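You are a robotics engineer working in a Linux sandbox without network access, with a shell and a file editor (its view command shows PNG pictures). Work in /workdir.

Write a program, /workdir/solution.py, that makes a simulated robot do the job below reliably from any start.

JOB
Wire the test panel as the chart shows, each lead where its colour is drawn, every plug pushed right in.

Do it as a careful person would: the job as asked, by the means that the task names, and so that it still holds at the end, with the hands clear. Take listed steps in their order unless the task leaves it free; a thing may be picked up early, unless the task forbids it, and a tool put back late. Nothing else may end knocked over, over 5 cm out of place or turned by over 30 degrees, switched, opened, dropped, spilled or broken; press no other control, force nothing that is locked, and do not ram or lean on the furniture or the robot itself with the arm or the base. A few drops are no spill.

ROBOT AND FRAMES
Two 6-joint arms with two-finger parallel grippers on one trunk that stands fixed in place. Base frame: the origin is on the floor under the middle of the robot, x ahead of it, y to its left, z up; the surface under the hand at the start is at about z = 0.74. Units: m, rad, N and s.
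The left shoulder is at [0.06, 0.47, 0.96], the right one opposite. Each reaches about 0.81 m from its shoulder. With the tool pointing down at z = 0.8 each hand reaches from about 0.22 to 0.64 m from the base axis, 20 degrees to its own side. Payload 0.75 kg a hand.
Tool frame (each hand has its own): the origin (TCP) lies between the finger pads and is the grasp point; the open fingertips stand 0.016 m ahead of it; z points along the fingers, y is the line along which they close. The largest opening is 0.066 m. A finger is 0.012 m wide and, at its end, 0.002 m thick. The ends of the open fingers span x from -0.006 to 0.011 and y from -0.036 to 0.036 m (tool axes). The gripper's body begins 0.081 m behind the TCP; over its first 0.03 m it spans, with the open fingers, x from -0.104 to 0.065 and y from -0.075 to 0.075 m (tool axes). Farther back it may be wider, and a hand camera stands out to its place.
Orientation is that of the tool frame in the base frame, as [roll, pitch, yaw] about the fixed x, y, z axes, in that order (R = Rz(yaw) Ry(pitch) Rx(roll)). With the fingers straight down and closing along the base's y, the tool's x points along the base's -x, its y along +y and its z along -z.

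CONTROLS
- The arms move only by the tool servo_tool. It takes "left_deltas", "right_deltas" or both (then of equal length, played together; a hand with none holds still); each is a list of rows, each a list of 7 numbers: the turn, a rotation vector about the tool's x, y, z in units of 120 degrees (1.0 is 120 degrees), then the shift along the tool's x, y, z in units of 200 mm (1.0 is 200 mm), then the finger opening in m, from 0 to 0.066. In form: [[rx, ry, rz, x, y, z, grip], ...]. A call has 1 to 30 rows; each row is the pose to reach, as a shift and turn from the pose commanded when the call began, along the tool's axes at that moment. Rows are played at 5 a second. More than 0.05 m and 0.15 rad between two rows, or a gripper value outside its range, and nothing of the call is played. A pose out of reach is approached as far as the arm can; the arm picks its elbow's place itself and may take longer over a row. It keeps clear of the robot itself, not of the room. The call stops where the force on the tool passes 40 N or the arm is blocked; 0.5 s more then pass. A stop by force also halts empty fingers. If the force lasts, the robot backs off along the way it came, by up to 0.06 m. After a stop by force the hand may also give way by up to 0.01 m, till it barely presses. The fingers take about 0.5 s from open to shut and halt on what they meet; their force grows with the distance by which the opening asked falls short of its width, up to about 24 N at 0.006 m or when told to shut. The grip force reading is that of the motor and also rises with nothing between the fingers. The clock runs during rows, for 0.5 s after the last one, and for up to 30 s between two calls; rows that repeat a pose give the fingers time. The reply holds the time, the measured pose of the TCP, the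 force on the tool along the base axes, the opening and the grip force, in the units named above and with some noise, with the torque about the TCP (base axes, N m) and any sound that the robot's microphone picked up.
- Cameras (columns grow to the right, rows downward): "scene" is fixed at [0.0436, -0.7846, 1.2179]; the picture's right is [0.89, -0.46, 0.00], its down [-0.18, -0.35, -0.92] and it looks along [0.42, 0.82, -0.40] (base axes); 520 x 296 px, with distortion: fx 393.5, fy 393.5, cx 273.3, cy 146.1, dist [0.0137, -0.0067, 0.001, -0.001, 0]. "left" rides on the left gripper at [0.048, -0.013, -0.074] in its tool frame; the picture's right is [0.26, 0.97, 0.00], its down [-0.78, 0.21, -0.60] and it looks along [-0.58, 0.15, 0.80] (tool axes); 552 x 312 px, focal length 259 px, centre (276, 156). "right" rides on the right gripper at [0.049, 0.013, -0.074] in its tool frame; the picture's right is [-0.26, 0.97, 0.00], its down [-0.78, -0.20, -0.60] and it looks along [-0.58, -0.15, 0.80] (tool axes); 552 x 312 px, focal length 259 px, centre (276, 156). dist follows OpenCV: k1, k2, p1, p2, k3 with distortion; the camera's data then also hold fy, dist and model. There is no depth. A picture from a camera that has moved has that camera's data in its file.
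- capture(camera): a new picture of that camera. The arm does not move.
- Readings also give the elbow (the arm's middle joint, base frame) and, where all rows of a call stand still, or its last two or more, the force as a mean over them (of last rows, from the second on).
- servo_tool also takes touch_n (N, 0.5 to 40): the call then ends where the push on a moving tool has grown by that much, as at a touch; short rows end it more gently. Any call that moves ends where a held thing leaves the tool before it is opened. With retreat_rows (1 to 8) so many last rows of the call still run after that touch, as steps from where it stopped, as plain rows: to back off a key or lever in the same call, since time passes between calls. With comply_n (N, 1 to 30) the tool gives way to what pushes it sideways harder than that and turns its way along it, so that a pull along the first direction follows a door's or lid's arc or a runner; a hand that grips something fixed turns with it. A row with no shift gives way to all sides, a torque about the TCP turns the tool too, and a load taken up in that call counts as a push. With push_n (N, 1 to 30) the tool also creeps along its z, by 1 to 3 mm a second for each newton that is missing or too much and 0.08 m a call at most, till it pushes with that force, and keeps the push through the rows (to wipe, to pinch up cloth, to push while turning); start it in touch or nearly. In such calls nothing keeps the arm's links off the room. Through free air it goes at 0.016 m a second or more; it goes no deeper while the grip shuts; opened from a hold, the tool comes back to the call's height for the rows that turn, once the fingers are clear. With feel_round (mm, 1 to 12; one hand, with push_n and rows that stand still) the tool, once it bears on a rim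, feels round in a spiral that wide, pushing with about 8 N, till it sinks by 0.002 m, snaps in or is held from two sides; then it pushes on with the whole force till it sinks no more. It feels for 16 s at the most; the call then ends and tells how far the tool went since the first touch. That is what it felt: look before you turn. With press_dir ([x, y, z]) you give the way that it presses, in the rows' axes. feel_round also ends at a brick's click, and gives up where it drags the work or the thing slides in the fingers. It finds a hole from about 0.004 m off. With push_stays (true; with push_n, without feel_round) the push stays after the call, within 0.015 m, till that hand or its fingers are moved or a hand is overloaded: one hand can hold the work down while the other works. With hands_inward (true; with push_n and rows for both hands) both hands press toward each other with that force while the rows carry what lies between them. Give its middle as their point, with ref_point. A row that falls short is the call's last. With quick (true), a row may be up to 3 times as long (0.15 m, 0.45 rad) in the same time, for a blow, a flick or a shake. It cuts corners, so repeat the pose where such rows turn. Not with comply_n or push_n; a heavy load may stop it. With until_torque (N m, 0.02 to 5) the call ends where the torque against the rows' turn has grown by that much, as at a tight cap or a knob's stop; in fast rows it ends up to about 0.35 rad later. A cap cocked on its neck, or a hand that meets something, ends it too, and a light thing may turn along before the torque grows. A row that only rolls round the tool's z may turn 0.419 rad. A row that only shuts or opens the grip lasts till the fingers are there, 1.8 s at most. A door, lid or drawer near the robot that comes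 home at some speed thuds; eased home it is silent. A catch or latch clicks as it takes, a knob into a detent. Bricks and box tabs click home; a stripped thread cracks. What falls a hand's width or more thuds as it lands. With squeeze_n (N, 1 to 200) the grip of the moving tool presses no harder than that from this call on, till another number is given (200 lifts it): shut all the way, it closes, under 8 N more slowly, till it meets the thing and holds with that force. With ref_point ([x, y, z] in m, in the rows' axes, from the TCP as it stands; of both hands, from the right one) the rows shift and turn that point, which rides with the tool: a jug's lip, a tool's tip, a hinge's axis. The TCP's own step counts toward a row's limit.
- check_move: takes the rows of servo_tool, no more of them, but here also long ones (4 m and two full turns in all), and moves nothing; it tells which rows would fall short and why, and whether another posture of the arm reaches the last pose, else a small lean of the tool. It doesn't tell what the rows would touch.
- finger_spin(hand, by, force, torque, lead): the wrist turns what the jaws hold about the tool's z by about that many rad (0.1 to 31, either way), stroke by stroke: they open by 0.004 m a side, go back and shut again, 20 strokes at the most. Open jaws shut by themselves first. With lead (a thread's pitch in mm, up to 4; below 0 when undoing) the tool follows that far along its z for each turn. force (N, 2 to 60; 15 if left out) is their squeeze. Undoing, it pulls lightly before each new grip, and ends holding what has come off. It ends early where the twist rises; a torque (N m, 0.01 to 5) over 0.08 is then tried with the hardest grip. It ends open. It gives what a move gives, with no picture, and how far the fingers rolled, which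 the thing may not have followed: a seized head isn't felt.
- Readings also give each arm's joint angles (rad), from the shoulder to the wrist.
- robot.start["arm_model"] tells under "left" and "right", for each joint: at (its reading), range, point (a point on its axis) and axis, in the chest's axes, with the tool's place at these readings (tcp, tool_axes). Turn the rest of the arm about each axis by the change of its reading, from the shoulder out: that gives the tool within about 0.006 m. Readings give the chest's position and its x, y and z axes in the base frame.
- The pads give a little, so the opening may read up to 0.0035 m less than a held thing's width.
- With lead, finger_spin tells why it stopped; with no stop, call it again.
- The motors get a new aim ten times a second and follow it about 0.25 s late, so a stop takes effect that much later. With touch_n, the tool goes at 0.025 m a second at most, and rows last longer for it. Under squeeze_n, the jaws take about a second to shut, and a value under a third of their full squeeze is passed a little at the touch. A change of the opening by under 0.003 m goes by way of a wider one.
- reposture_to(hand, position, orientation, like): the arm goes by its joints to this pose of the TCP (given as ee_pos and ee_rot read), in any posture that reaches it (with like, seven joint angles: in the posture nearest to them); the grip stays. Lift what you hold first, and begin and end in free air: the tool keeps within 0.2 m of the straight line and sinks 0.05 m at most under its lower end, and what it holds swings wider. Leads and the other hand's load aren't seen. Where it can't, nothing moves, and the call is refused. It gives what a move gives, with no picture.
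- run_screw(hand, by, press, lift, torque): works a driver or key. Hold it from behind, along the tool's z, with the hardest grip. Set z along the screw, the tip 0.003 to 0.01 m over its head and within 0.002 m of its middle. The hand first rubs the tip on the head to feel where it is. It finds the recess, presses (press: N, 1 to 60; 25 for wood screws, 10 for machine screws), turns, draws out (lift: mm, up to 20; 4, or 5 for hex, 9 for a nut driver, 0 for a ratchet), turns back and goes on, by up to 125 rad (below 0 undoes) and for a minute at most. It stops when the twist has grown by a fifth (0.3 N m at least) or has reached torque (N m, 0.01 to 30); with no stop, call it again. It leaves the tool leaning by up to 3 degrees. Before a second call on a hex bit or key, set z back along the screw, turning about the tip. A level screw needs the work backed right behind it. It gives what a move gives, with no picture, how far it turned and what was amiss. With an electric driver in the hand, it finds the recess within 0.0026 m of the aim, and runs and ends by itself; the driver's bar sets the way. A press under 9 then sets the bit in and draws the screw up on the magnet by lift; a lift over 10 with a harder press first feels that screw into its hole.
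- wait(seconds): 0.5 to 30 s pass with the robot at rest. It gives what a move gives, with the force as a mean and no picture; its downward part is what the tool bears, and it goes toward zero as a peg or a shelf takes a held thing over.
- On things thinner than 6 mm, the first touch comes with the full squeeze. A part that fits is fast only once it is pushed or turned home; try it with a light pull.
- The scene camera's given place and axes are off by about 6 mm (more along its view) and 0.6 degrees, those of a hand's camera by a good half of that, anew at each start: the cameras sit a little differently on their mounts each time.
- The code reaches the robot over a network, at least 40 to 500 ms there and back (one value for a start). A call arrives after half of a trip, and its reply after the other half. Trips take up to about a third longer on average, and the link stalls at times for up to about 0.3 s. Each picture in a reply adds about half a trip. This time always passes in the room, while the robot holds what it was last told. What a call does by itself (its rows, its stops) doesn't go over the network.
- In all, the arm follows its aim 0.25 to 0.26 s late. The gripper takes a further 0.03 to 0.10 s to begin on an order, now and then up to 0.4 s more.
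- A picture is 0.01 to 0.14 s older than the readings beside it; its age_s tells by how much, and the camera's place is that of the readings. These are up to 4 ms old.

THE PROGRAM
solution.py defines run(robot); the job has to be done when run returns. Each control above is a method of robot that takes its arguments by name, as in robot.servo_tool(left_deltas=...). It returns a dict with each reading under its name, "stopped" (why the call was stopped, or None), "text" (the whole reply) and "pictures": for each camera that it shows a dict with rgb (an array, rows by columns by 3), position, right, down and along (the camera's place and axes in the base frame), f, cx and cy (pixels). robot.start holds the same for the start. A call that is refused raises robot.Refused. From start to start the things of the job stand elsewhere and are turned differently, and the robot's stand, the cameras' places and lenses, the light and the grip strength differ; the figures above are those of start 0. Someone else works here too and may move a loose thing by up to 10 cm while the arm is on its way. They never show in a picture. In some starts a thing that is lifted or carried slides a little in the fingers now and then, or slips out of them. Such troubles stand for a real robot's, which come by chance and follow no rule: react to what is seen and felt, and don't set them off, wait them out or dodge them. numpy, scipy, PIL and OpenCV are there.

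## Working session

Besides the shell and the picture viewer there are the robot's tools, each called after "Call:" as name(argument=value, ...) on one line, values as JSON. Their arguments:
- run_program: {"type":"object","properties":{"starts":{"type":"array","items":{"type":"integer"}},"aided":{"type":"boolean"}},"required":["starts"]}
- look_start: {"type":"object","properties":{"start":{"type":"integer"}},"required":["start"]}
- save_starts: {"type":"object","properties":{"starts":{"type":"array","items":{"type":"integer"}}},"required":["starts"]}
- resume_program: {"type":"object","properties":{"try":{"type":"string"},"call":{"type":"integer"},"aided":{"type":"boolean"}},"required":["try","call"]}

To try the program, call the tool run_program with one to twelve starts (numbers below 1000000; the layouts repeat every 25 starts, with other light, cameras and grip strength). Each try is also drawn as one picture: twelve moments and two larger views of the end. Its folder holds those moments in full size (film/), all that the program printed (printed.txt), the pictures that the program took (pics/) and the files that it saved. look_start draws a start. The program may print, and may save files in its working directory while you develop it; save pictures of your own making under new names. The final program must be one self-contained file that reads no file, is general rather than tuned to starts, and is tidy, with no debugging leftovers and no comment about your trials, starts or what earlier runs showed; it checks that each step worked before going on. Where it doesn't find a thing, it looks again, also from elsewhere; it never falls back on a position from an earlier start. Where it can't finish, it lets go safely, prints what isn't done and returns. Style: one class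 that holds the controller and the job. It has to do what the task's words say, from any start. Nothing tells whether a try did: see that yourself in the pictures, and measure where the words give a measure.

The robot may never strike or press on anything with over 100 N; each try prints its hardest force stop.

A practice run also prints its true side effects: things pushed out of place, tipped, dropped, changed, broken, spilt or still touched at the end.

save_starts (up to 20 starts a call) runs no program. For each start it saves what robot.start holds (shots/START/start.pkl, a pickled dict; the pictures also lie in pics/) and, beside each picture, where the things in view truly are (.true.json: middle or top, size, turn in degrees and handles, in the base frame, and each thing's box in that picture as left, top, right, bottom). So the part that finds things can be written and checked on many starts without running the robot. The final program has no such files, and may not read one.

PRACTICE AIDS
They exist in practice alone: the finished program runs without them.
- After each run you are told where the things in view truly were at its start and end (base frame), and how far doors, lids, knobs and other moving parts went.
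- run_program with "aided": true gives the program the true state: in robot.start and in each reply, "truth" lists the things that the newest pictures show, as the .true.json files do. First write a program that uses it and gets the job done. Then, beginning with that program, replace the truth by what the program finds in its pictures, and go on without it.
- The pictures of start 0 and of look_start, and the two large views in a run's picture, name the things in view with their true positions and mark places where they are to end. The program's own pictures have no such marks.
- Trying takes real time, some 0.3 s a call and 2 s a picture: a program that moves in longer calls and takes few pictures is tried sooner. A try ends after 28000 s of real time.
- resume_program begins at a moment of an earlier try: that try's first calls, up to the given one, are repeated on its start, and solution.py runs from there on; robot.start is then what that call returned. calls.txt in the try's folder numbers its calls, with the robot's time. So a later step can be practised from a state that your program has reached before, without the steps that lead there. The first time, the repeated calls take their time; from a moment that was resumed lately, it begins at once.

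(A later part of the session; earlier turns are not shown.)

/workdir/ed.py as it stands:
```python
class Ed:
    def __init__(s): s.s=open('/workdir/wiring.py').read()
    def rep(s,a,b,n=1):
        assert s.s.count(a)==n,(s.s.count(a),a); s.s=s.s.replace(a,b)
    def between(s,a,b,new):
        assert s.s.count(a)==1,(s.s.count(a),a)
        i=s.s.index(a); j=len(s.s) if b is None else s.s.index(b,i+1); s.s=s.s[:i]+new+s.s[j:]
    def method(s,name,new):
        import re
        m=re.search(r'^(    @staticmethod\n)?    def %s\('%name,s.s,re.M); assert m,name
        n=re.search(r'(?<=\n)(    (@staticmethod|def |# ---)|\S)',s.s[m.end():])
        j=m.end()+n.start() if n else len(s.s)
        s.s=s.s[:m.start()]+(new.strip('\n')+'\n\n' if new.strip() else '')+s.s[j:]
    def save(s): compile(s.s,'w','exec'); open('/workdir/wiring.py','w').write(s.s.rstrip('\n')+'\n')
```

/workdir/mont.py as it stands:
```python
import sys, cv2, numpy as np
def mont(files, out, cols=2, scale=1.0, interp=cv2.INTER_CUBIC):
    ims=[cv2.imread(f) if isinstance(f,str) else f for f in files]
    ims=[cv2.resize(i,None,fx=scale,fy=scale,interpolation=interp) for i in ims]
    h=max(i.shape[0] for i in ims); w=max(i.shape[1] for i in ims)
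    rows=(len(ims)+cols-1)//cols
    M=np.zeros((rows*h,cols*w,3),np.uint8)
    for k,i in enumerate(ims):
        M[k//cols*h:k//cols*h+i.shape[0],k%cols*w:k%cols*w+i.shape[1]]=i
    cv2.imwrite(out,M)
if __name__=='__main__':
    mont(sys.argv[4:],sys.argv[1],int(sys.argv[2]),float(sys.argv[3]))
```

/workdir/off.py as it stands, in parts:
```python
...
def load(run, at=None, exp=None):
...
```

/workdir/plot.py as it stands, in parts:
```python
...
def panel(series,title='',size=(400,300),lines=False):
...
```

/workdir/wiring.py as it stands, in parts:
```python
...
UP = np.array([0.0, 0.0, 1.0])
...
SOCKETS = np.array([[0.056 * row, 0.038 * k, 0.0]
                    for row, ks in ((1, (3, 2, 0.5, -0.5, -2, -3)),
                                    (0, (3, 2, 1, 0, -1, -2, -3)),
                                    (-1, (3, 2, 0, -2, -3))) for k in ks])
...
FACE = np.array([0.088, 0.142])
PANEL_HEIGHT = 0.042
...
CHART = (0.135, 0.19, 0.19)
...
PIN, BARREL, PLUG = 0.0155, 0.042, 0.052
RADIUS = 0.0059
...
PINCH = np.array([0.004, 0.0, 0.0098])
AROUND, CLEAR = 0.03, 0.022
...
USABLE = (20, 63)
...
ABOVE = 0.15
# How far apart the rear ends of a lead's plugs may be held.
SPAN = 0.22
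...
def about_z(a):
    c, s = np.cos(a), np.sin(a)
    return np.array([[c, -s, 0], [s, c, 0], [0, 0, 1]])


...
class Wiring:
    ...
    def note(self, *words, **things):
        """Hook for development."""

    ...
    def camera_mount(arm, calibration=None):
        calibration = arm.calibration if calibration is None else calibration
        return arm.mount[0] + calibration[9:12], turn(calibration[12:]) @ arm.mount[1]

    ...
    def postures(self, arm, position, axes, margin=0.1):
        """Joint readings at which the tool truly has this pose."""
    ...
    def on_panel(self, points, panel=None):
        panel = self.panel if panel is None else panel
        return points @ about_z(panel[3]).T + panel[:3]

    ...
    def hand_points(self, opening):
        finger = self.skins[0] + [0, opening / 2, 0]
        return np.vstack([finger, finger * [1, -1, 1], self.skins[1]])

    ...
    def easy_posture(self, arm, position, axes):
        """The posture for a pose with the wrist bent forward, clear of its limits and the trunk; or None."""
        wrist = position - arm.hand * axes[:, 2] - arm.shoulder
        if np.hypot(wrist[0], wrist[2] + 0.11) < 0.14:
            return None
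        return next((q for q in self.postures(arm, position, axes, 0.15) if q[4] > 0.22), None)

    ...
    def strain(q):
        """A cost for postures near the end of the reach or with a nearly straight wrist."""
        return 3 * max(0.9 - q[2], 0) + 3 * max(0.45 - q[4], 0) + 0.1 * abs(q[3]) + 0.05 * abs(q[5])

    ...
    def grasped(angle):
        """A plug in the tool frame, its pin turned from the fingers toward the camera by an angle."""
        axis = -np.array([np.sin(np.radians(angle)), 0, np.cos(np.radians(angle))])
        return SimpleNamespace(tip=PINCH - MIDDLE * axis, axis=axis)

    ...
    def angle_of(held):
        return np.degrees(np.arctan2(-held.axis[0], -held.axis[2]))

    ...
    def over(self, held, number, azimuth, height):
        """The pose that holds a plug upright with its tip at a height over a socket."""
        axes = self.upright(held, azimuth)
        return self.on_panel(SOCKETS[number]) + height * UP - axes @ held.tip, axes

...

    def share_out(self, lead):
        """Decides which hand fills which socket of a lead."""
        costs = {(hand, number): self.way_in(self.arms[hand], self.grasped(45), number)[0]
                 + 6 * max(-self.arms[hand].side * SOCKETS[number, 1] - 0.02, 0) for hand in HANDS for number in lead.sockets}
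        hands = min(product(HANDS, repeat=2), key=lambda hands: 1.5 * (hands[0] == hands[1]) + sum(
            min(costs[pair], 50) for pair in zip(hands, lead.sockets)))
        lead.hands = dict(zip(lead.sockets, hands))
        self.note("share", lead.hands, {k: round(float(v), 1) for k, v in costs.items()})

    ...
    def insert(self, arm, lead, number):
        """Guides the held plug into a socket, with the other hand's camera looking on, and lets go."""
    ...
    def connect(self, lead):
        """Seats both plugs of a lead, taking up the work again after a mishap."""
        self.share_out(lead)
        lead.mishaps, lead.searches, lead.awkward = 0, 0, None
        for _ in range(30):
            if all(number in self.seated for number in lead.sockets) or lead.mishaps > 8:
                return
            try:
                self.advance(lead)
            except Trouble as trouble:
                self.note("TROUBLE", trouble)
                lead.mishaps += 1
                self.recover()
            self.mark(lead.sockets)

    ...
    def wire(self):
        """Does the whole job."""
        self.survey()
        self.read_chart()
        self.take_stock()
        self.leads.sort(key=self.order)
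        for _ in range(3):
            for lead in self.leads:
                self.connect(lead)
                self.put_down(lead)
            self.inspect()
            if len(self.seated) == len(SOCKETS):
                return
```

```bash
cd /workdir && for r in runs/039_start* runs/040_start*; do awk -v r=$r '/ insert /{s=0;t=""} /heard: snap/{s=1} / push | pull /{t=t" "$4$5" "$6" "$7" "$8} / SEAT /{n++; if(!s) print r, $1, $5, $7, t} END{print r, n}' $r/notes.txt; done | cut -c1-250; echo; for r in runs/039_start* runs/040_start*; do awk '/heard: snap/{s=1} / push /{ if(s==1){print $5; s=2} }' $r/notes.txt; done | sort | uniq -c; cat runs/040_start*/notes.txt | grep -E " push (0|3) " | awk '{gsub(/[\[\]]/,""); print $5, $8}' | sort -k1,1 -k2,2n | awk '{a[$1]=a[$1]" "$2} END{for(k in a) print k, a[k]}' | cut -c1-600
```

```text
runs/039_start0 13
runs/039_start21 2
runs/039_start6 12
runs/039_start8 5
runs/040_start0 465 9 0.75  push0 [-0.2 -0.3 -8.7] push3 [1.5 -0.8 -9.8] push7 [1.9 -1.3 -10.6] push11 [1.8 -0.6 -10] push14 [1.8 -0.5 -15.3] pull[1.4 -0.3 -15.3] [3.5,
runs/040_start0 17
runs/040_start2 15
runs/040_start21 107 5 0.25  push0 [1.4 -0.3 -9.4] push3 [1.8 -0.3 -10.1] push7 [3 -1.1 -11.1] push11 [3 -1.1 -11.1] push14 [0.8 -0.1 -16.7] pull[0.2 0.3 -16.5] [2.6,
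runs/040_start21 18
runs/040_start8 973 10 2.75  push0 [0 -0.1 -9.4] push3 [1.1 0.4 -12.4] push7 [1.2 0.4 -13.6] push11 [1.2 0.5 -13.9] push14 [1.9 0.8 -13.5] pull[1.8 0.7 -13] [3.7,
runs/040_start8 974 10 2.75  push0 [0 -0.1 -9.4] push3 [1.1 0.4 -12.4] push7 [1.2 0.4 -13.6] push11 [1.2 0.5 -13.9] push14 [1.9 0.8 -13.5] pull[1.8 0.7 -13] [3.7,
runs/040_start8 18

      1 0
      3 11
      5 14
     13 3
     75 7
0  -10.1 -10 -10 -9.6 -9.5 -9.4 -9.4 -9.4 -9.4 -9.3 -9.3 -9.3 -9.3 -9.3 -9.2 -9.2 -9.2 -9.2 -9.2 -9.1 -9.1 -9.1 -9.1 -9.1 -9.1 -9 -9 -9 -8.9 -8.9 -8.9 -8.9 -8.9 -8.9 -8.9 -8.9 -8.9 -8.8 -8.8 -8.7 -8.7 -8.7 -8.7 -8.7 -8.7 -8.6 -8.6 -8.5 -8.5 -8.4 -8.4 -8.4 -8.4 -8.4 -8.3 -8.3 -8.2 -8.2 -8.2 -8.1 -8 -7.9 -7.6 -7.4 -7.2 -7.2 -7 -6.5 -6.4 -5.5 -5.4 -5.2 -5 2 18.6
3  -15.1 -15 -15 -14.4 -14.4 -14.3 -14.2 -14.2 -14 -14 -13.7 -13.5 -13.5 -13.4 -13.2 -13 -12.6 -12.5 -12.5 -12.4 -12.4 -12.4 -12.3 -12.2 -12.2 -12.2 -12.1 -12.1 -12 -12 -11.9 -11.9 -11.8 -11.8 -11.8 -11.8 -11.8 -11.7 -11.7 -11.6 -11.6 -11.5 -11.5 -11.4 -11.4 -11.3 -11.3 -11.2 -11.2 -11.2 -11.1 -11 -10.9 -10.8 -10.8 -10.7 -10.7 -10.7 -10.6 -10.5 -10.4 -10.4 -10.2 -10.1 -10 -9.8 -9.8 -9.8 -9.7 -9.6 -9.2 -9.1
```

```bash
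cd /workdir && cat runs/039_start*/notes.txt runs/040_start*/notes.txt | awk '/air grasp/{on=1; printf "\n%s ", $1; next} on&&/ plug /{ s=$0; gsub(/[\[\]]/,"",s); split(s,a," "); printf "(s%.2f d %.1f %.1f %.1f) ", a[11], a[13],a[14],a[15]} on&&/ hold /{ s=$0; gsub(/[\[\]]/,"",s); split(s,a," "); printf "-> %.0f vs %.0f", a[9], a[16]; on=0} on&&/TROUBLE/{printf "FAIL"; on=0}' | sed 's/d 0.0 0.0 0.0//' | cut -c1-170 | awk 'NR%1==0' | head -70
```

```text
74 (s0.77 d -0.6 -0.7 -0.1) (s0.77 d -0.1 0.0 -0.4) (s0.83 d -0.5 -0.2 -0.2) -> 52 vs 1
109 (s0.48 d -1.7 -2.0 2.0) (s0.57 d -0.6 -0.9 0.1) (s0.42 d -1.3 -0.6 0.1) -> 35 vs 0
169 (s0.85 d -0.2 0.2 0.3) (s0.75 d -0.5 0.1 0.0) (s0.66 d -0.1 -0.0 0.1) -> 47 vs 0
237 (s0.72 d -0.1 0.0 -0.2) (s0.69 d -0.6 0.1 0.3) (s0.69 d 0.7 -0.1 -0.4) -> 54 vs 1
303 (s0.80 d -0.5 0.3 0.4) (s0.72 d -0.1 -0.1 0.1) (s0.65 d -0.5 -0.0 0.1) -> 36 vs 1
376 (s0.65 d -0.6 0.4 -0.4) (s0.77 d -0.4 -0.3 0.1) (s0.69 d -0.8 -0.2 0.6) -> 43 vs 0
446 (s0.67 d -0.8 0.1 2.2) (s0.68 d 0.5 -0.7 -0.2) (s0.70 d -0.8 1.0 0.9) (s0.69 d -0.0 -0.3 -0.1) -> 49 vs 0
514 (s0.39 d 5.2 -0.9 2.6) (s0.33 d -3.2 -2.9 8.7) (s0.33 d 24.0 10.3 -7.1) (s0.38 d 5.9 1.8 -1.7) (s0.31 d 16.3 9.1 -10.4) FAIL
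536 (s0.39 d -8.0 -1.1 -1.1) (s0.34 d -5.5 -4.4 -4.3) (s0.31 d 6.7 -2.1 -6.0) (s0.47 d 10.6 0.8 -5.3) (s0.40 d 3.1 -0.3 -4.3) FAIL
558 (s0.32 d 13.6 6.4 0.3) (s0.32 d -2.6 -2.0 -3.7) (s0.32 d -2.4 0.6 0.1) FAIL
577 (s0.16 d -1.2 0.1 1.2) (s0.15 d -5.5 -2.7 4.8) (s0.17 d 5.5 15.2 1.6) (s0.16 d -1.9 4.9 -1.0) -> 90 vs 0
72 (s0.74 d -0.4 0.5 -0.8) (s0.72 d -1.2 0.1 0.9) (s0.70 d 0.9 -0.5 -0.4) -> 41 vs 1
140 (s0.72 d -1.0 0.2 0.4) (s0.71 d -0.5 0.1 0.2) (s0.71 d -0.4 -0.0 0.2) -> 37 vs 0
159 (s0.57 d -4.3 13.8 5.0) (s0.23 d -7.5 5.9 6.3) (s0.21 d -4.3 -2.2 1.3) (s0.20 d -17.5 11.7 16.5) (s0.14 d 1.7 7.0 -2.3) FAIL
183 (s0.70 d -3.9 -2.0 3.3) (s0.82 d -0.0 -0.3 0.7) (s0.82 d -0.4 -0.3 0.4) -> 69 vs 0
272 (s0.00 ) FAIL
70 (s0.75 d -1.3 0.5 0.6) (s0.67 d -1.5 0.1 1.0) (s0.75 d 1.4 -0.2 -0.9) -> 41 vs 0
143 (s0.70 d -1.1 0.2 0.5) (s0.72 d -1.4 -0.5 0.6) (s0.74 d 1.1 0.3 -0.7) -> 44 vs 0
215 (s0.79 d -1.0 -1.1 1.1) (s0.79 d -0.5 -0.4 0.2) (s0.66 d -0.2 -0.2 0.1) -> 49 vs 1
286 (s0.66 d 1.6 -0.0 -0.3) (s0.73 d -1.0 0.4 0.3) (s0.68 d -0.1 -0.1 0.1) -> 43 vs 1
355 (s0.75 d -0.5 -0.0 0.4) (s0.71 d -0.1 -0.1 0.0) (s0.66 d 0.2 0.0 -0.3) -> 35 vs 0
426 (s0.71 d -0.4 0.1 0.6) (s0.58 d -1.8 -0.0 0.8) (s0.55 d 0.6 -0.0 -2.1) (s0.38 d -0.2 0.1 -0.3) -> 41 vs 0
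493 (s0.75 d -0.5 -0.0 0.2) (s0.71 d -2.2 -0.3 1.6) (s0.73 d 1.7 0.3 -0.9) -> 44 vs 1
72 (s0.77 d 1.5 0.3 0.8) (s0.79 d 0.1 0.2 0.1) (s0.80 d -0.5 -0.2 -0.4) -> 50 vs 1
104 (s0.60 d -0.9 -1.8 1.3) (s0.59 d -0.5 -0.5 0.1) (s0.54 d -0.0 0.0 -0.5) -> 37 vs 1
154 (s0.69 d 0.1 0.2 -0.3) (s0.70 d -0.5 0.0 0.3) (s0.68 d -0.3 0.1 0.0) -> 56 vs 1
224 (s0.72 d -0.8 0.4 0.3) (s0.73 d -1.4 0.5 0.7) (s0.79 d 1.0 -0.4 -0.4) -> 50 vs 1
243 (s0.76 d 1.2 0.4 0.3) (s0.82 d -0.3 0.1 0.2) (s0.79 d -0.4 -0.3 0.1) -> 50 vs 1
277 (s0.39 d 9.3 15.7 -14.1) (s0.33 d 0.2 -3.1 2.7) (s0.27 d 4.4 3.7 0.1) (s0.40 d 1.1 0.9 -0.1) (s0.41 d 0.6 0.8 -1.2) -> 95 vs 0
306 (s0.29 d 3.3 -10.6 -0.8) (s0.29 d 3.9 -8.8 -2.5) (s0.17 d 0.5 -5.8 0.3) (s0.21 d -0.3 0.3 0.3) FAIL
326 (s0.31 d 0.0 -2.4 -1.6) (s0.22 d -0.7 0.1 -4.9) (s0.31 d -0.3 0.3 -8.2) (s0.30 d -1.1 2.4 -4.5) (s0.25 d 6.5 -17.6 18.7) FAIL
359 (s0.28 d 0.5 -5.4 -0.5) (s0.18 d 0.0 -23.5 15.9) (s0.21 d 12.2 -22.1 20.6) (s0.00 ) FAIL
74 (s0.81 ) (s0.79 d -0.4 0.0 0.0) (s0.75 d -0.1 -0.1 0.2) -> 71 vs 71
183 (s0.75 ) (s0.73 d -0.7 -0.3 0.7) (s0.69 d -0.2 -0.1 0.3) -> 50 vs 50
270 (s0.59 ) (s0.75 d 0.2 -0.3 -0.2) (s0.77 d -0.6 0.1 0.1) -> 45 vs 46
358 (s0.75 ) (s0.77 d -1.6 0.2 0.5) (s0.76 d 0.1 -0.1 -0.0) -> 50 vs 49
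430 (s0.74 ) (s0.73 d 0.3 -0.4 -0.1) (s0.69 d -1.1 0.5 0.5) -> 54 vs 53
504 (s0.50 ) (s0.66 d -1.0 0.2 -0.2) (s0.65 d 1.0 -0.6 -0.3) -> 51 vs 51
581 (s0.58 ) (s0.47 d -0.3 -0.4 -1.4) (s0.54 d -0.6 0.3 1.4) -> 51 vs 46
652 (s0.77 ) (s0.77 d -0.3 0.5 0.2) (s0.79 d -0.7 0.6 0.4) -> 45 vs 45
724 (s0.72 ) (s0.72 d -0.6 -0.4 0.5) (s0.64 d 0.5 0.4 -0.6) -> 50 vs 50
70 (s0.67 ) (s0.72 d -3.3 1.1 2.5) (s0.72 d -0.8 0.7 0.3) (s0.69 d -0.0 -0.2 0.3) (s0.73 d 0.2 -0.1 -0.5) -> 45 vs 46
144 (s0.75 ) (s0.77 d -1.1 0.1 0.3) (s0.79 d 0.5 -0.2 -0.2) -> 42 vs 45
211 (s0.74 ) (s0.70 d -1.5 -0.6 1.2) (s0.69 d 0.4 -0.1 -0.2) -> 38 vs 41
288 (s0.79 ) (s0.72 d -0.8 -0.4 0.1) (s0.72 d 0.2 0.1 -0.4) -> 50 vs 50
377 (s0.81 ) (s0.80 d -0.2 0.0 0.3) (s0.76 d 0.3 0.1 -0.3) -> 51 vs 51
445 (s0.75 ) (s0.76 d -0.9 0.1 0.3) (s0.75 d 0.2 0.0 -0.3) -> 43 vs 46
513 (s0.77 ) (s0.78 d -0.6 0.0 0.6) (s0.69 d -0.0 -0.4 0.2) -> 51 vs 51
581 (s0.60 ) (s0.49 d -2.9 0.2 -2.4) (s0.38 d -6.6 -0.4 1.7) (s0.35 d -5.3 -0.1 1.2) (s0.31 d 1.5 0.4 -0.4) FAIL
604 (s0.50 ) (s0.51 d 5.4 2.3 -1.4) (s0.14 d -8.3 -2.2 1.5) (s0.58 d 6.0 1.1 -2.0) (s0.00 d 0.0 0.0 0.0) FAIL
625 (s0.58 ) (s0.53 d -1.6 0.2 -2.2) (s0.40 d -3.1 0.0 0.9) (s0.44 d 1.0 0.1 -0.5) -> 41 vs 43
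771 (s0.37 ) (s0.43 d -2.8 -1.0 1.2) (s0.51 d -2.4 -0.5 0.8) (s0.50 d 1.3 0.1 -0.0) -> 27 vs 45
72 (s0.75 ) (s0.67 d 0.3 -0.1 -0.1) (s0.67 d -0.4 0.0 0.6) -> 46 vs 45
152 (s0.72 ) (s0.76 d -0.1 -0.1 -0.1) (s0.79 d -0.5 0.0 0.2) -> 50 vs 50
262 (s0.79 ) (s0.75 d -0.2 -0.4 0.4) (s0.74 d 0.2 0.2 -0.3) -> 50 vs 50
353 (s0.81 ) (s0.77 d -0.3 -0.3 0.4) (s0.67 d -0.4 -0.0 0.1) (s0.66 d 0.6 0.1 -0.4) -> 52 vs 59
471 (s0.79 ) (s0.80 d -0.1 -0.3 0.2) (s0.76 d 0.1 0.0 -0.1) (s0.75 d 0.0 0.0 0.3) -> 51 vs 51
540 (s0.52 ) (s0.70 d -1.2 0.5 2.7) (s0.35 d -0.4 5.3 -1.8) (s0.39 d -1.2 2.0 -1.0) (s0.39 d -0.7 2.0 -1.8) -> 51 vs 44
632 (s0.67 ) (s0.62 d -1.7 -0.5 1.3) (s0.75 d -1.1 0.1 1.0) (s0.73 d 1.2 0.1 -0.8) -> 35 vs 38
703 (s0.76 ) (s0.71 d 0.3 -0.2 0.0) (s0.68 d 0.1 -0.1 -0.2) -> 52 vs 51
800 (s0.60 ) (s0.62 d 0.2 0.4 0.0) (s0.63 d -1.1 -0.2 0.6) (s0.69 d 1.2 0.2 -0.4) -> 40 vs 46
72 (s0.78 ) (s0.77 d -0.6 -0.6 -0.1) (s0.77 d 0.3 0.2 0.2) -> 69 vs 69
164 (s0.71 ) (s0.68 d 0.7 0.6 0.3) (s0.77 d -1.1 -1.0 0.1) -> 71 vs 72
255 (s0.64 ) (s0.66 d 0.2 -0.3 -0.4) (s0.70 d -1.2 -0.1 0.4) -> 51 vs 51
326 (s0.74 ) (s0.69 d -0.2 -0.3 -0.1) (s0.68 d -0.1 0.1 -0.2) -> 50 vs 50
494 (s0.68 ) (s0.70 d 1.6 -0.0 0.4) (s0.66 d 1.5 0.5 0.3) -> 51 vs 50
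513 (s0.73 ) (s0.73 d 0.6 0.6 -0.5) (s0.45 d -0.9 2.3 3.8) -> 39 vs 41
653 (s0.53 ) (s0.72 d 1.3 0.8 -0.9) (s0.68 d -0.6 -0.4 0.5) -> 49 vs 50
727 (s0.80 ) (s0.72 d -0.4 -0.2 0.2) (s0.78 d -0.1 0.0 -0.2) -> 50 vs 50
```

```bash
cd /workdir && cat > /tmp/w.py <<'EOF'
import sys; sys.path.insert(0,'/workdir')
from off import *
d,G=load('040_start0',732); UP=G['UP']; PIN=G['PIN']
arm=d.arms['right']; print(sorted(d.seated), d.angle_of(arm.held), d.camera_mount(arm)[0])
for ang in (47,40,33):
  held=d.grasped(ang); print(ang)
  for az in range(-40,50,5):
    p,R=d.over(held,10,az,-PIN); q=d.easy_posture(arm,p-0.008*UP,R)
    cam=p+R@d.camera_mount(arm)[0]-d.on_panel(G['SOCKETS'][10])
    room,cr=d.room(p+0.002*UP,R,0.022)
    print(' ',az,None if q is None else round(d.strain(q),2),round(1000*room,1),round(cr,2),(1000*cam).round())
EOF
python /tmp/w.py
```

```text
[0, 1, 2, 3, 4, 5, 6, 7, 8, 9, 11, 12, 14, 15, 16, 17] 47.25731380022481 [ 0.0488  0.0138 -0.0761]
47
  -40 0.2 -0.9 2.86 [-63.  71.  39.]
  -35 0.18 1.4 2.3 [-69.  65.  39.]
  -30 0.18 3.3 2.14 [-74.  59.  39.]
  -25 0.19 4.4 2.3 [-79.  52.  39.]
  -20 0.19 2.7 2.48 [-83.  45.  39.]
  -15 0.2 1.2 2.55 [-87.  37.  39.]
  -10 0.2 -0.0 2.64 [-90.  30.  39.]
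  -5 0.21 -3.3 2.73 [-92.  22.  39.]
  0 0.21 -2.2 2.87 [-93.  14.  39.]
  5 0.22 -3.7 2.91 [-94.   6.  39.]
  10 0.23 -1.0 2.83 [-94.  -3.  39.]
  15 0.24 0.3 2.85 [-94. -11.  39.]
  20 0.25 2.7 2.74 [-93. -19.  39.]
  25 0.39 3.5 2.58 [-90. -27.  39.]
  30 0.63 4.0 2.44 [-88. -35.  39.]
  35 0.86 2.1 2.59 [-84. -42.  39.]
  40 None -4.5 3.12 [-80. -50.  39.]
  45 None -3.5 3.3 [-76. -56.  39.]
40
  -40 0.17 -1.7 2.42 [-60.  68.  50.]
  -35 0.17 1.1 1.99 [-65.  63.  50.]
  -30 0.17 3.3 1.87 [-71.  57.  50.]
  -25 0.17 5.0 1.96 [-75.  50.  50.]
  -20 0.17 7.0 2.09 [-79.  44.  50.]
  -15 0.17 6.8 2.23 [-83.  36.  50.]
  -10 0.18 5.6 2.4 [-86.  29.  50.]
  -5 0.18 3.4 2.66 [-88.  22.  50.]
  0 0.18 3.2 2.86 [-90.  14.  50.]
  5 0.18 3.0 2.84 [-90.   6.  50.]
  10 0.18 4.9 2.64 [-91.  -2.  50.]
  15 0.18 6.2 2.47 [-90. -10.  50.]
  20 0.18 7.3 2.29 [-89. -18.  50.]
  25 0.37 5.7 2.16 [-87. -25.  50.]
  30 0.59 3.9 2.28 [-84. -33.  50.]
  35 0.8 2.2 2.46 [-81. -40.  50.]
  40 None -0.7 2.88 [-77. -47.  50.]
  45 None -3.2 3.07 [-73. -54.  50.]
33
  -40 0.15 -0.6 2.06 [-56.  65.  61.]
  -35 0.15 1.6 1.79 [-61.  60.  61.]
  -30 0.15 3.7 1.71 [-66.  54.  61.]
  -25 0.15 4.8 1.81 [-71.  48.  61.]
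  -20 0.15 6.4 1.92 [-75.  42.  61.]
  -15 0.15 7.3 2.05 [-78.  35.  61.]
  -10 0.15 7.3 2.21 [-81.  28.  61.]
  -5 0.15 7.3 2.39 [-83.  21.  61.]
  0 0.14 7.3 2.52 [-84.  14.  61.]
  5 0.14 7.3 2.48 [-85.   6.  61.]
  10 0.14 7.3 2.32 [-86.  -1.  61.]
  15 0.13 7.3 2.16 [-85.  -9.  61.]
  20 0.12 7.1 2.02 [-84. -16.  61.]
  25 0.11 5.4 2.04 [-82. -23.  61.]
  30 0.19 4.1 2.08 [-80. -30.  61.]
  35 0.3 2.4 2.25 [-77. -37.  61.]
  40 0.37 0.2 2.59 [-74. -44.  61.]
  45 0.38 -1.8 2.72 [-69. -50.  61.]
```

```bash
cd /workdir && cp wiring.py dev/wiring_040.py && python - <<'EOF'
from ed import Ed
e=Ed()
e.method('room','''
    def obstacles(self, position, axes, opening):
        """The hand's room from solid things, and from a plug and its cable in each socket."""
        points = self.hand_points(opening)
        margin = np.interp(points[:, 2], [-0.08, 0.016], [0.003, 0.0])
        points = position + points @ axes.T
        x, y, z = ((points - self.panel[:3]) @ about_z(self.panel[3])).T
        u, v, _ = ((points - self.chart[:3]) @ about_z(self.chart[3])).T
        beyond = np.array([np.abs(x) - FACE[0], np.abs(y) - FACE[1], z])
        solid = np.min([z + PANEL_HEIGHT + 0.001,
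                        np.linalg.norm(np.maximum(beyond, 0), axis=0) + np.minimum(beyond.max(axis=0), 0),
                        np.max([0.9 * (CHART[0] + 0.45 * z - u), np.abs(v) - CHART[1], z - CHART[2]], axis=0)], axis=0)
        low = z < 0.09
        away, z = np.sqrt((x[low] - SOCKETS[:, :1]) ** 2 + (y[low] - SOCKETS[:, 1:2]) ** 2), z[low]
        gaps = np.sqrt(away ** 2 + np.maximum(z - PLUG + PIN + 0.003, 0) ** 2) - RADIUS - margin[low]
        crowding = np.clip(1 - away / 0.035, 0, 1) * np.clip((0.085 - z) / 0.04, 0, 1)
        return (solid - margin).min(), gaps.min(axis=1, initial=0.06), crowding.max(axis=1, initial=0)

    def room(self, position, axes, opening):
        """The hand's room from solid things and seated plugs, and how far it intrudes where cables rise."""
        solid, gaps, crowding = self.obstacles(position, axes, opening)
        return gaps[list(self.seated)].min(initial=solid), crowding[list(self.seated)].sum()
''')
e.method('way_in','''
    def ways_in(self, arm, held, number):
        """The ways to put a held plug into a socket: azimuth, cost, and added cost of a plug in each socket."""
        ways, others = [np.r_[0, BARRED, np.zeros(len(SOCKETS))]], (SOCKETS - SOCKETS[number])[:, :2]
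        usable = USABLE[0] < self.angle_of(held) < USABLE[1] and abs((PINCH - held.tip) @ held.axis - 0.031) < 0.011
        for azimuth in range(-120, 121, 5) if usable else ():
            position, axes = self.over(held, number, azimuth, -PIN)
            low = self.easy_posture(arm, position - 0.008 * UP, axes)
            if low is None or self.easy_posture(arm, position + 0.05 * UP, axes) is None:
                continue
            solid, gaps, crowding = self.obstacles(position + 0.002 * UP, axes, CLEAR)
            tight = np.interp(np.r_[solid, gaps], [-0.0041, -0.004, 0.002], [BARRED, 1.2, 0])
            sight = ((axes @ (arm.mount[0] - held.tip)) @ about_z(self.panel[3]))[:2]
            aside = np.linalg.norm(others - np.clip(others @ sight / (sight @ sight), 0, 1)[:, None] * sight, axis=1)
            outward = azimuth * arm.side
            added = tight[1:] + 0.6 * crowding + 3 * np.clip(1 - aside / 0.03, 0, 1)
            added[number] = 0
            ways.append(np.r_[azimuth, tight[0] + self.strain(low) + abs(outward + 30) / 120 + max(outward, 0) / 40, added])
        return np.array(ways)

    @staticmethod
    def costs_of(ways, filled):
        return ways[:, 1] + ways[:, 2:][:, list(filled)].sum(axis=1)

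    def way_in(self, arm, held, number, chance=0.0):
        """The cost and azimuth of the best way to put a held plug into a socket."""
        ways = self.ways_in(arm, held, number)
        costs = self.costs_of(ways, self.seated) + chance * self.random.random(len(ways))
        return costs.min(), ways[costs.argmin(), 0]

    def all_ways(self, numbers):
        return {(hand, number): self.ways_in(self.arms[hand], self.grasped(48), number)
                for hand in HANDS for number in numbers}
''')
e.method('share_out','''
    def share_out(self, lead, filled, ways):
        """Decides which hand fills which socket of a lead after some others are filled; gives the cost."""
        numbers = sorted(lead.sockets, key=lambda number: -SOCKETS[number, 0])
        costs = {(hand, number): (self.costs_of(ways[hand, number], list(filled) + numbers[:k]).min()
                                  + 6 * max(-self.arms[hand].side * SOCKETS[number, 1] - 0.02, 0)) ** 2
                 for hand in HANDS for k, number in enumerate(numbers)}
        cost, hands = min((sum(costs[pair] for pair in zip(hands, numbers)) + (hands[0] == hands[1]) * (8 + len(filled)),
                           hands) for hands in product(HANDS, repeat=2))
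        lead.hands = dict(zip(numbers, hands))
        return cost

    def plan(self):
        """Puts the leads in the order in which the plugs already seated are least in the way."""
        ways, plans = self.all_ways(range(len(SOCKETS))), [(0, [])]
        for _ in self.leads:
            longer = {}
            for (cost, order), lead in product(plans, self.leads):
                filled = [number for earlier in order for number in earlier.sockets]
                if lead.sockets[0] not in filled:
                    lateness = 2 * len(order) * SOCKETS[list(lead.sockets), 0].sum()
                    longer.setdefault(frozenset(filled + list(lead.sockets)), []).append(
                        (cost + self.share_out(lead, filled, ways) + lateness, order + [lead]))
            plans = [min(options, key=lambda plan: plan[0]) for options in longer.values()]
        self.leads = plans[0][1]
''')
e.method('order','')
e.rep("self.leads.sort(key=self.order)","self.plan()")
e.rep("        self.share_out(lead)\n        lead.mishaps","        self.share_out(lead, self.seated, self.all_ways(lead.sockets))\n        self.note('share', lead.hands)\n        lead.mishaps")
e.rep('''# How far apart the rear''','''# The cost of a way that is barred.
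BARRED = 20
# How far apart the rear''')
e.save()
EOF
cat > /tmp/o.py <<'EOF'
import sys,time; sys.path.insert(0,'/workdir')
from off import *
d,G=load('037_start0',43); p0=d.panel.copy(); d.random=np.random.default_rng(0); d.quiet=True
names={(0,6):'blk',(1,2):'red',(3,4):'org',(5,12):'yel',(7,16):'pnk',(8,17):'blu',(9,15):'pur',(10,13):'grn',(11,14):'wht'}
for sh in [(0,0),(0,0.05),(0,0.1),(0.05,-0.05),(0.05,0),(0.05,0.05),(0.05,0.1)]:
    d.panel=p0+np.r_[sh,0,0]; d.chart=d.panel; d.seated={}; t=time.time(); d.plan(); t=time.time()-t; out=[]
    for l in d.leads:
        d.share_out(l,d.seated,d.all_ways(l.sockets)); s=names[l.sockets]
        for n,h in l.hands.items():
            c,az=d.way_in(d.arms[h],d.grasped(48),n); s+=' %s%d@%d(%.1f)'%(h[0].upper(),n,az,c); d.seated[n]=l
        out.append(s)
    print(sh,'%.1fs'%t,' | '.join(out))
EOF
python /tmp/o.py
```

```text
(0, 0) 3.2s org L3@-25(0.2) R4@15(0.4) | red L1@-15(0.3) R2@20(0.7) | blk L0@-10(0.7) R6@30(0.2) | yel R5@10(0.7) L12@-55(0.6) | pnk L7@-15(0.7) R16@30(0.4) | wht L11@-80(1.1) R14@30(0.2) | blu L8@5(1.3) R17@30(0.6) | grn L10@-30(0.7) R13@30(0.6) | pur L9@-5(1.3) R15@25(0.3)
(0, 0.05) 3.2s org L3@-20(0.3) R4@20(0.3) | red L1@-10(0.4) R2@20(0.6) | blk L0@-65(0.7) R6@45(0.2) | yel R5@15(0.6) L12@-30(0.2) | wht R11@15(0.7) L14@-20(0.4) | grn R10@20(0.7) L13@-25(0.6) | pnk R7@65(1.4) L16@-30(0.2) | blu R8@30(0.6) L17@-30(0.6) | pur R9@5(1.2) L15@-25(0.3)
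(0, 0.1) 3.5s blk L0@-5(0.5) L6@-10(0.5) | red L1@5(1.4) R2@35(0.2) | org L3@-15(0.7) R4@20(0.3) | yel R5@20(0.5) L12@-25(0.2) | pnk L7@-15(0.8) R16@30(0.3) | wht L11@-80(1.2) R14@35(0.2) | grn R10@-5(1.3) L13@-30(0.6) | blu R8@30(0.6) L17@-15(0.7) | pur R9@10(1.2) L15@-20(0.4)
(0.05, -0.05) 3.0s org R3@10(0.4) R4@5(0.4) | yel R5@55(0.6) R12@10(0.5) | red L1@-20(0.2) R2@15(0.7) | wht R11@10(0.8) L14@-20(0.3) | blu L8@-75(0.9) R17@20(0.4) | pnk L7@-80(0.8) R16@15(0.8) | blk L0@-70(0.6) R6@20(1.5) | grn R10@-5(1.4) L13@-20(0.5) | pur R9@5(1.3) L15@-25(0.2)
(0.05, 0) 2.9s yel R5@10(0.4) R12@10(0.4) | org L3@-30(0.2) R4@-5(1.3) | red L1@-15(0.3) R2@20(0.6) | blk L0@-10(0.6) R6@30(0.1) | pnk L7@-15(0.7) R16@20(0.4) | blu L8@-15(0.7) R17@20(0.6) | wht L11@-65(1.2) R14@30(0.2) | grn L10@-30(0.6) R13@30(0.6) | pur L9@-5(1.2) R15@25(0.3)
(0.05, 0.05) 3.3s blk L0@-5(0.4) L6@-10(0.4) | red L1@5(1.3) R2@30(0.1) | org L3@-15(0.6) R4@15(0.3) | yel R5@15(0.6) L12@-35(0.2) | wht R11@15(0.7) L14@-15(0.4) | grn R10@20(0.7) L13@-15(0.7) | pnk R7@65(1.0) L16@-25(0.2) | blu R8@30(0.6) L17@-30(0.6) | pur R9@5(1.2) L15@-20(0.3)
(0.05, 0.1) 2.8s red L1@-5(0.4) L2@-10(0.4) | blk L0@-60(0.7) L6@-5(0.5) | org L3@-10(0.7) R4@20(0.2) | yel R5@20(0.5) L12@-25(0.2) | pnk L7@-5(0.8) R16@25(0.3) | wht L11@-75(1.1) R14@55(0.5) | grn R10@20(1.5) L13@-15(0.7) | blu L8@5(1.4) R17@25(0.5) | pur L9@-5(1.3) R15@25(0.2)
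```

```bash
cd /workdir && cat > /tmp/w.py <<'EOF'
import sys; sys.path.insert(0,'/workdir')
from off import *
d,G=load('037_start0',43); UP=G['UP']; PIN=G['PIN']; d.seated={}
arm=d.arms['left']; print(arm.upper,arm.fore,arm.hand,arm.bend,arm.limits, arm.drift)
for ang in (45,48,55):
  held=d.grasped(ang); print(ang)
  for az in (-65,-55,-45):
    p,R=d.over(held,12,az,-PIN); print(az,[[q.round(2) for q in d.postures(arm,p+h*UP,R,0.15)] for h in (-0.008,0.05)])
EOF
python /tmp/w.py
```

```text
0.3058304432197684 0.3000006833325551 0.19972345881242892 0.19597510423062064 [[-3.0543 -1.8151  0.0349 -3.0543 -1.8326 -3.0543]
 [ 3.0543  1.2217  3.1067  3.0543  2.1991  3.0543]] [0. 0. 0. 0. 0. 0.]
45
-65 [[], [array([ 1.01,  1.  ,  0.79,  0.14,  0.56, -0.36])]]
-55 [[], [array([ 1.06,  1.  ,  0.8 , -0.14,  0.54,  0.04])]]
-45 [[], [array([ 1.1 ,  1.02,  0.75, -0.4 ,  0.61,  0.4 ]), array([ 1.1 ,  1.02,  0.75,  2.75, -0.65, -2.74])]]
48
-65 [[array([ 1.01,  1.07,  0.88,  0.26,  0.36, -0.49]), array([ 1.01,  1.07,  0.88, -2.88, -0.4 ,  2.66])], [array([ 1.01,  0.97,  0.87,  0.2 ,  0.46, -0.41])]]
-55 [[array([ 1.06,  1.06,  0.89, -0.2 ,  0.33,  0.09])], [array([ 1.06,  0.97,  0.88, -0.17,  0.44,  0.06])]]
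-45 [[], [array([ 1.1 ,  0.99,  0.84, -0.48,  0.51,  0.48]), array([ 1.1 ,  0.99,  0.84,  2.66, -0.55, -2.66])]]
55
-65 [[array([ 1.01,  1.04,  1.02,  0.73,  0.17, -0.96]), array([ 1.01,  1.04,  1.02, -2.41, -0.21,  2.19])], [array([ 1.01,  0.93,  1.03,  0.47,  0.25, -0.68]), array([ 1.01,  0.93,  1.03, -2.67, -0.29,  2.46])]]
-55 [[array([ 1.06,  1.03,  1.03, -0.47,  0.11,  0.37]), array([ 1.06,  1.03,  1.03,  2.67, -0.15, -2.77])], [array([ 1.06,  0.93,  1.04, -0.3 ,  0.21,  0.19])]]
-45 [[array([ 1.11,  1.06,  0.99, -1.04,  0.27,  1.05]), array([ 1.11,  1.06,  0.99,  2.1 , -0.31, -2.09])], [array([ 1.11,  0.95,  0.99, -0.81,  0.33,  0.81]), array([ 1.11,  0.95,  0.99,  2.33, -0.37, -2.33])]]
```

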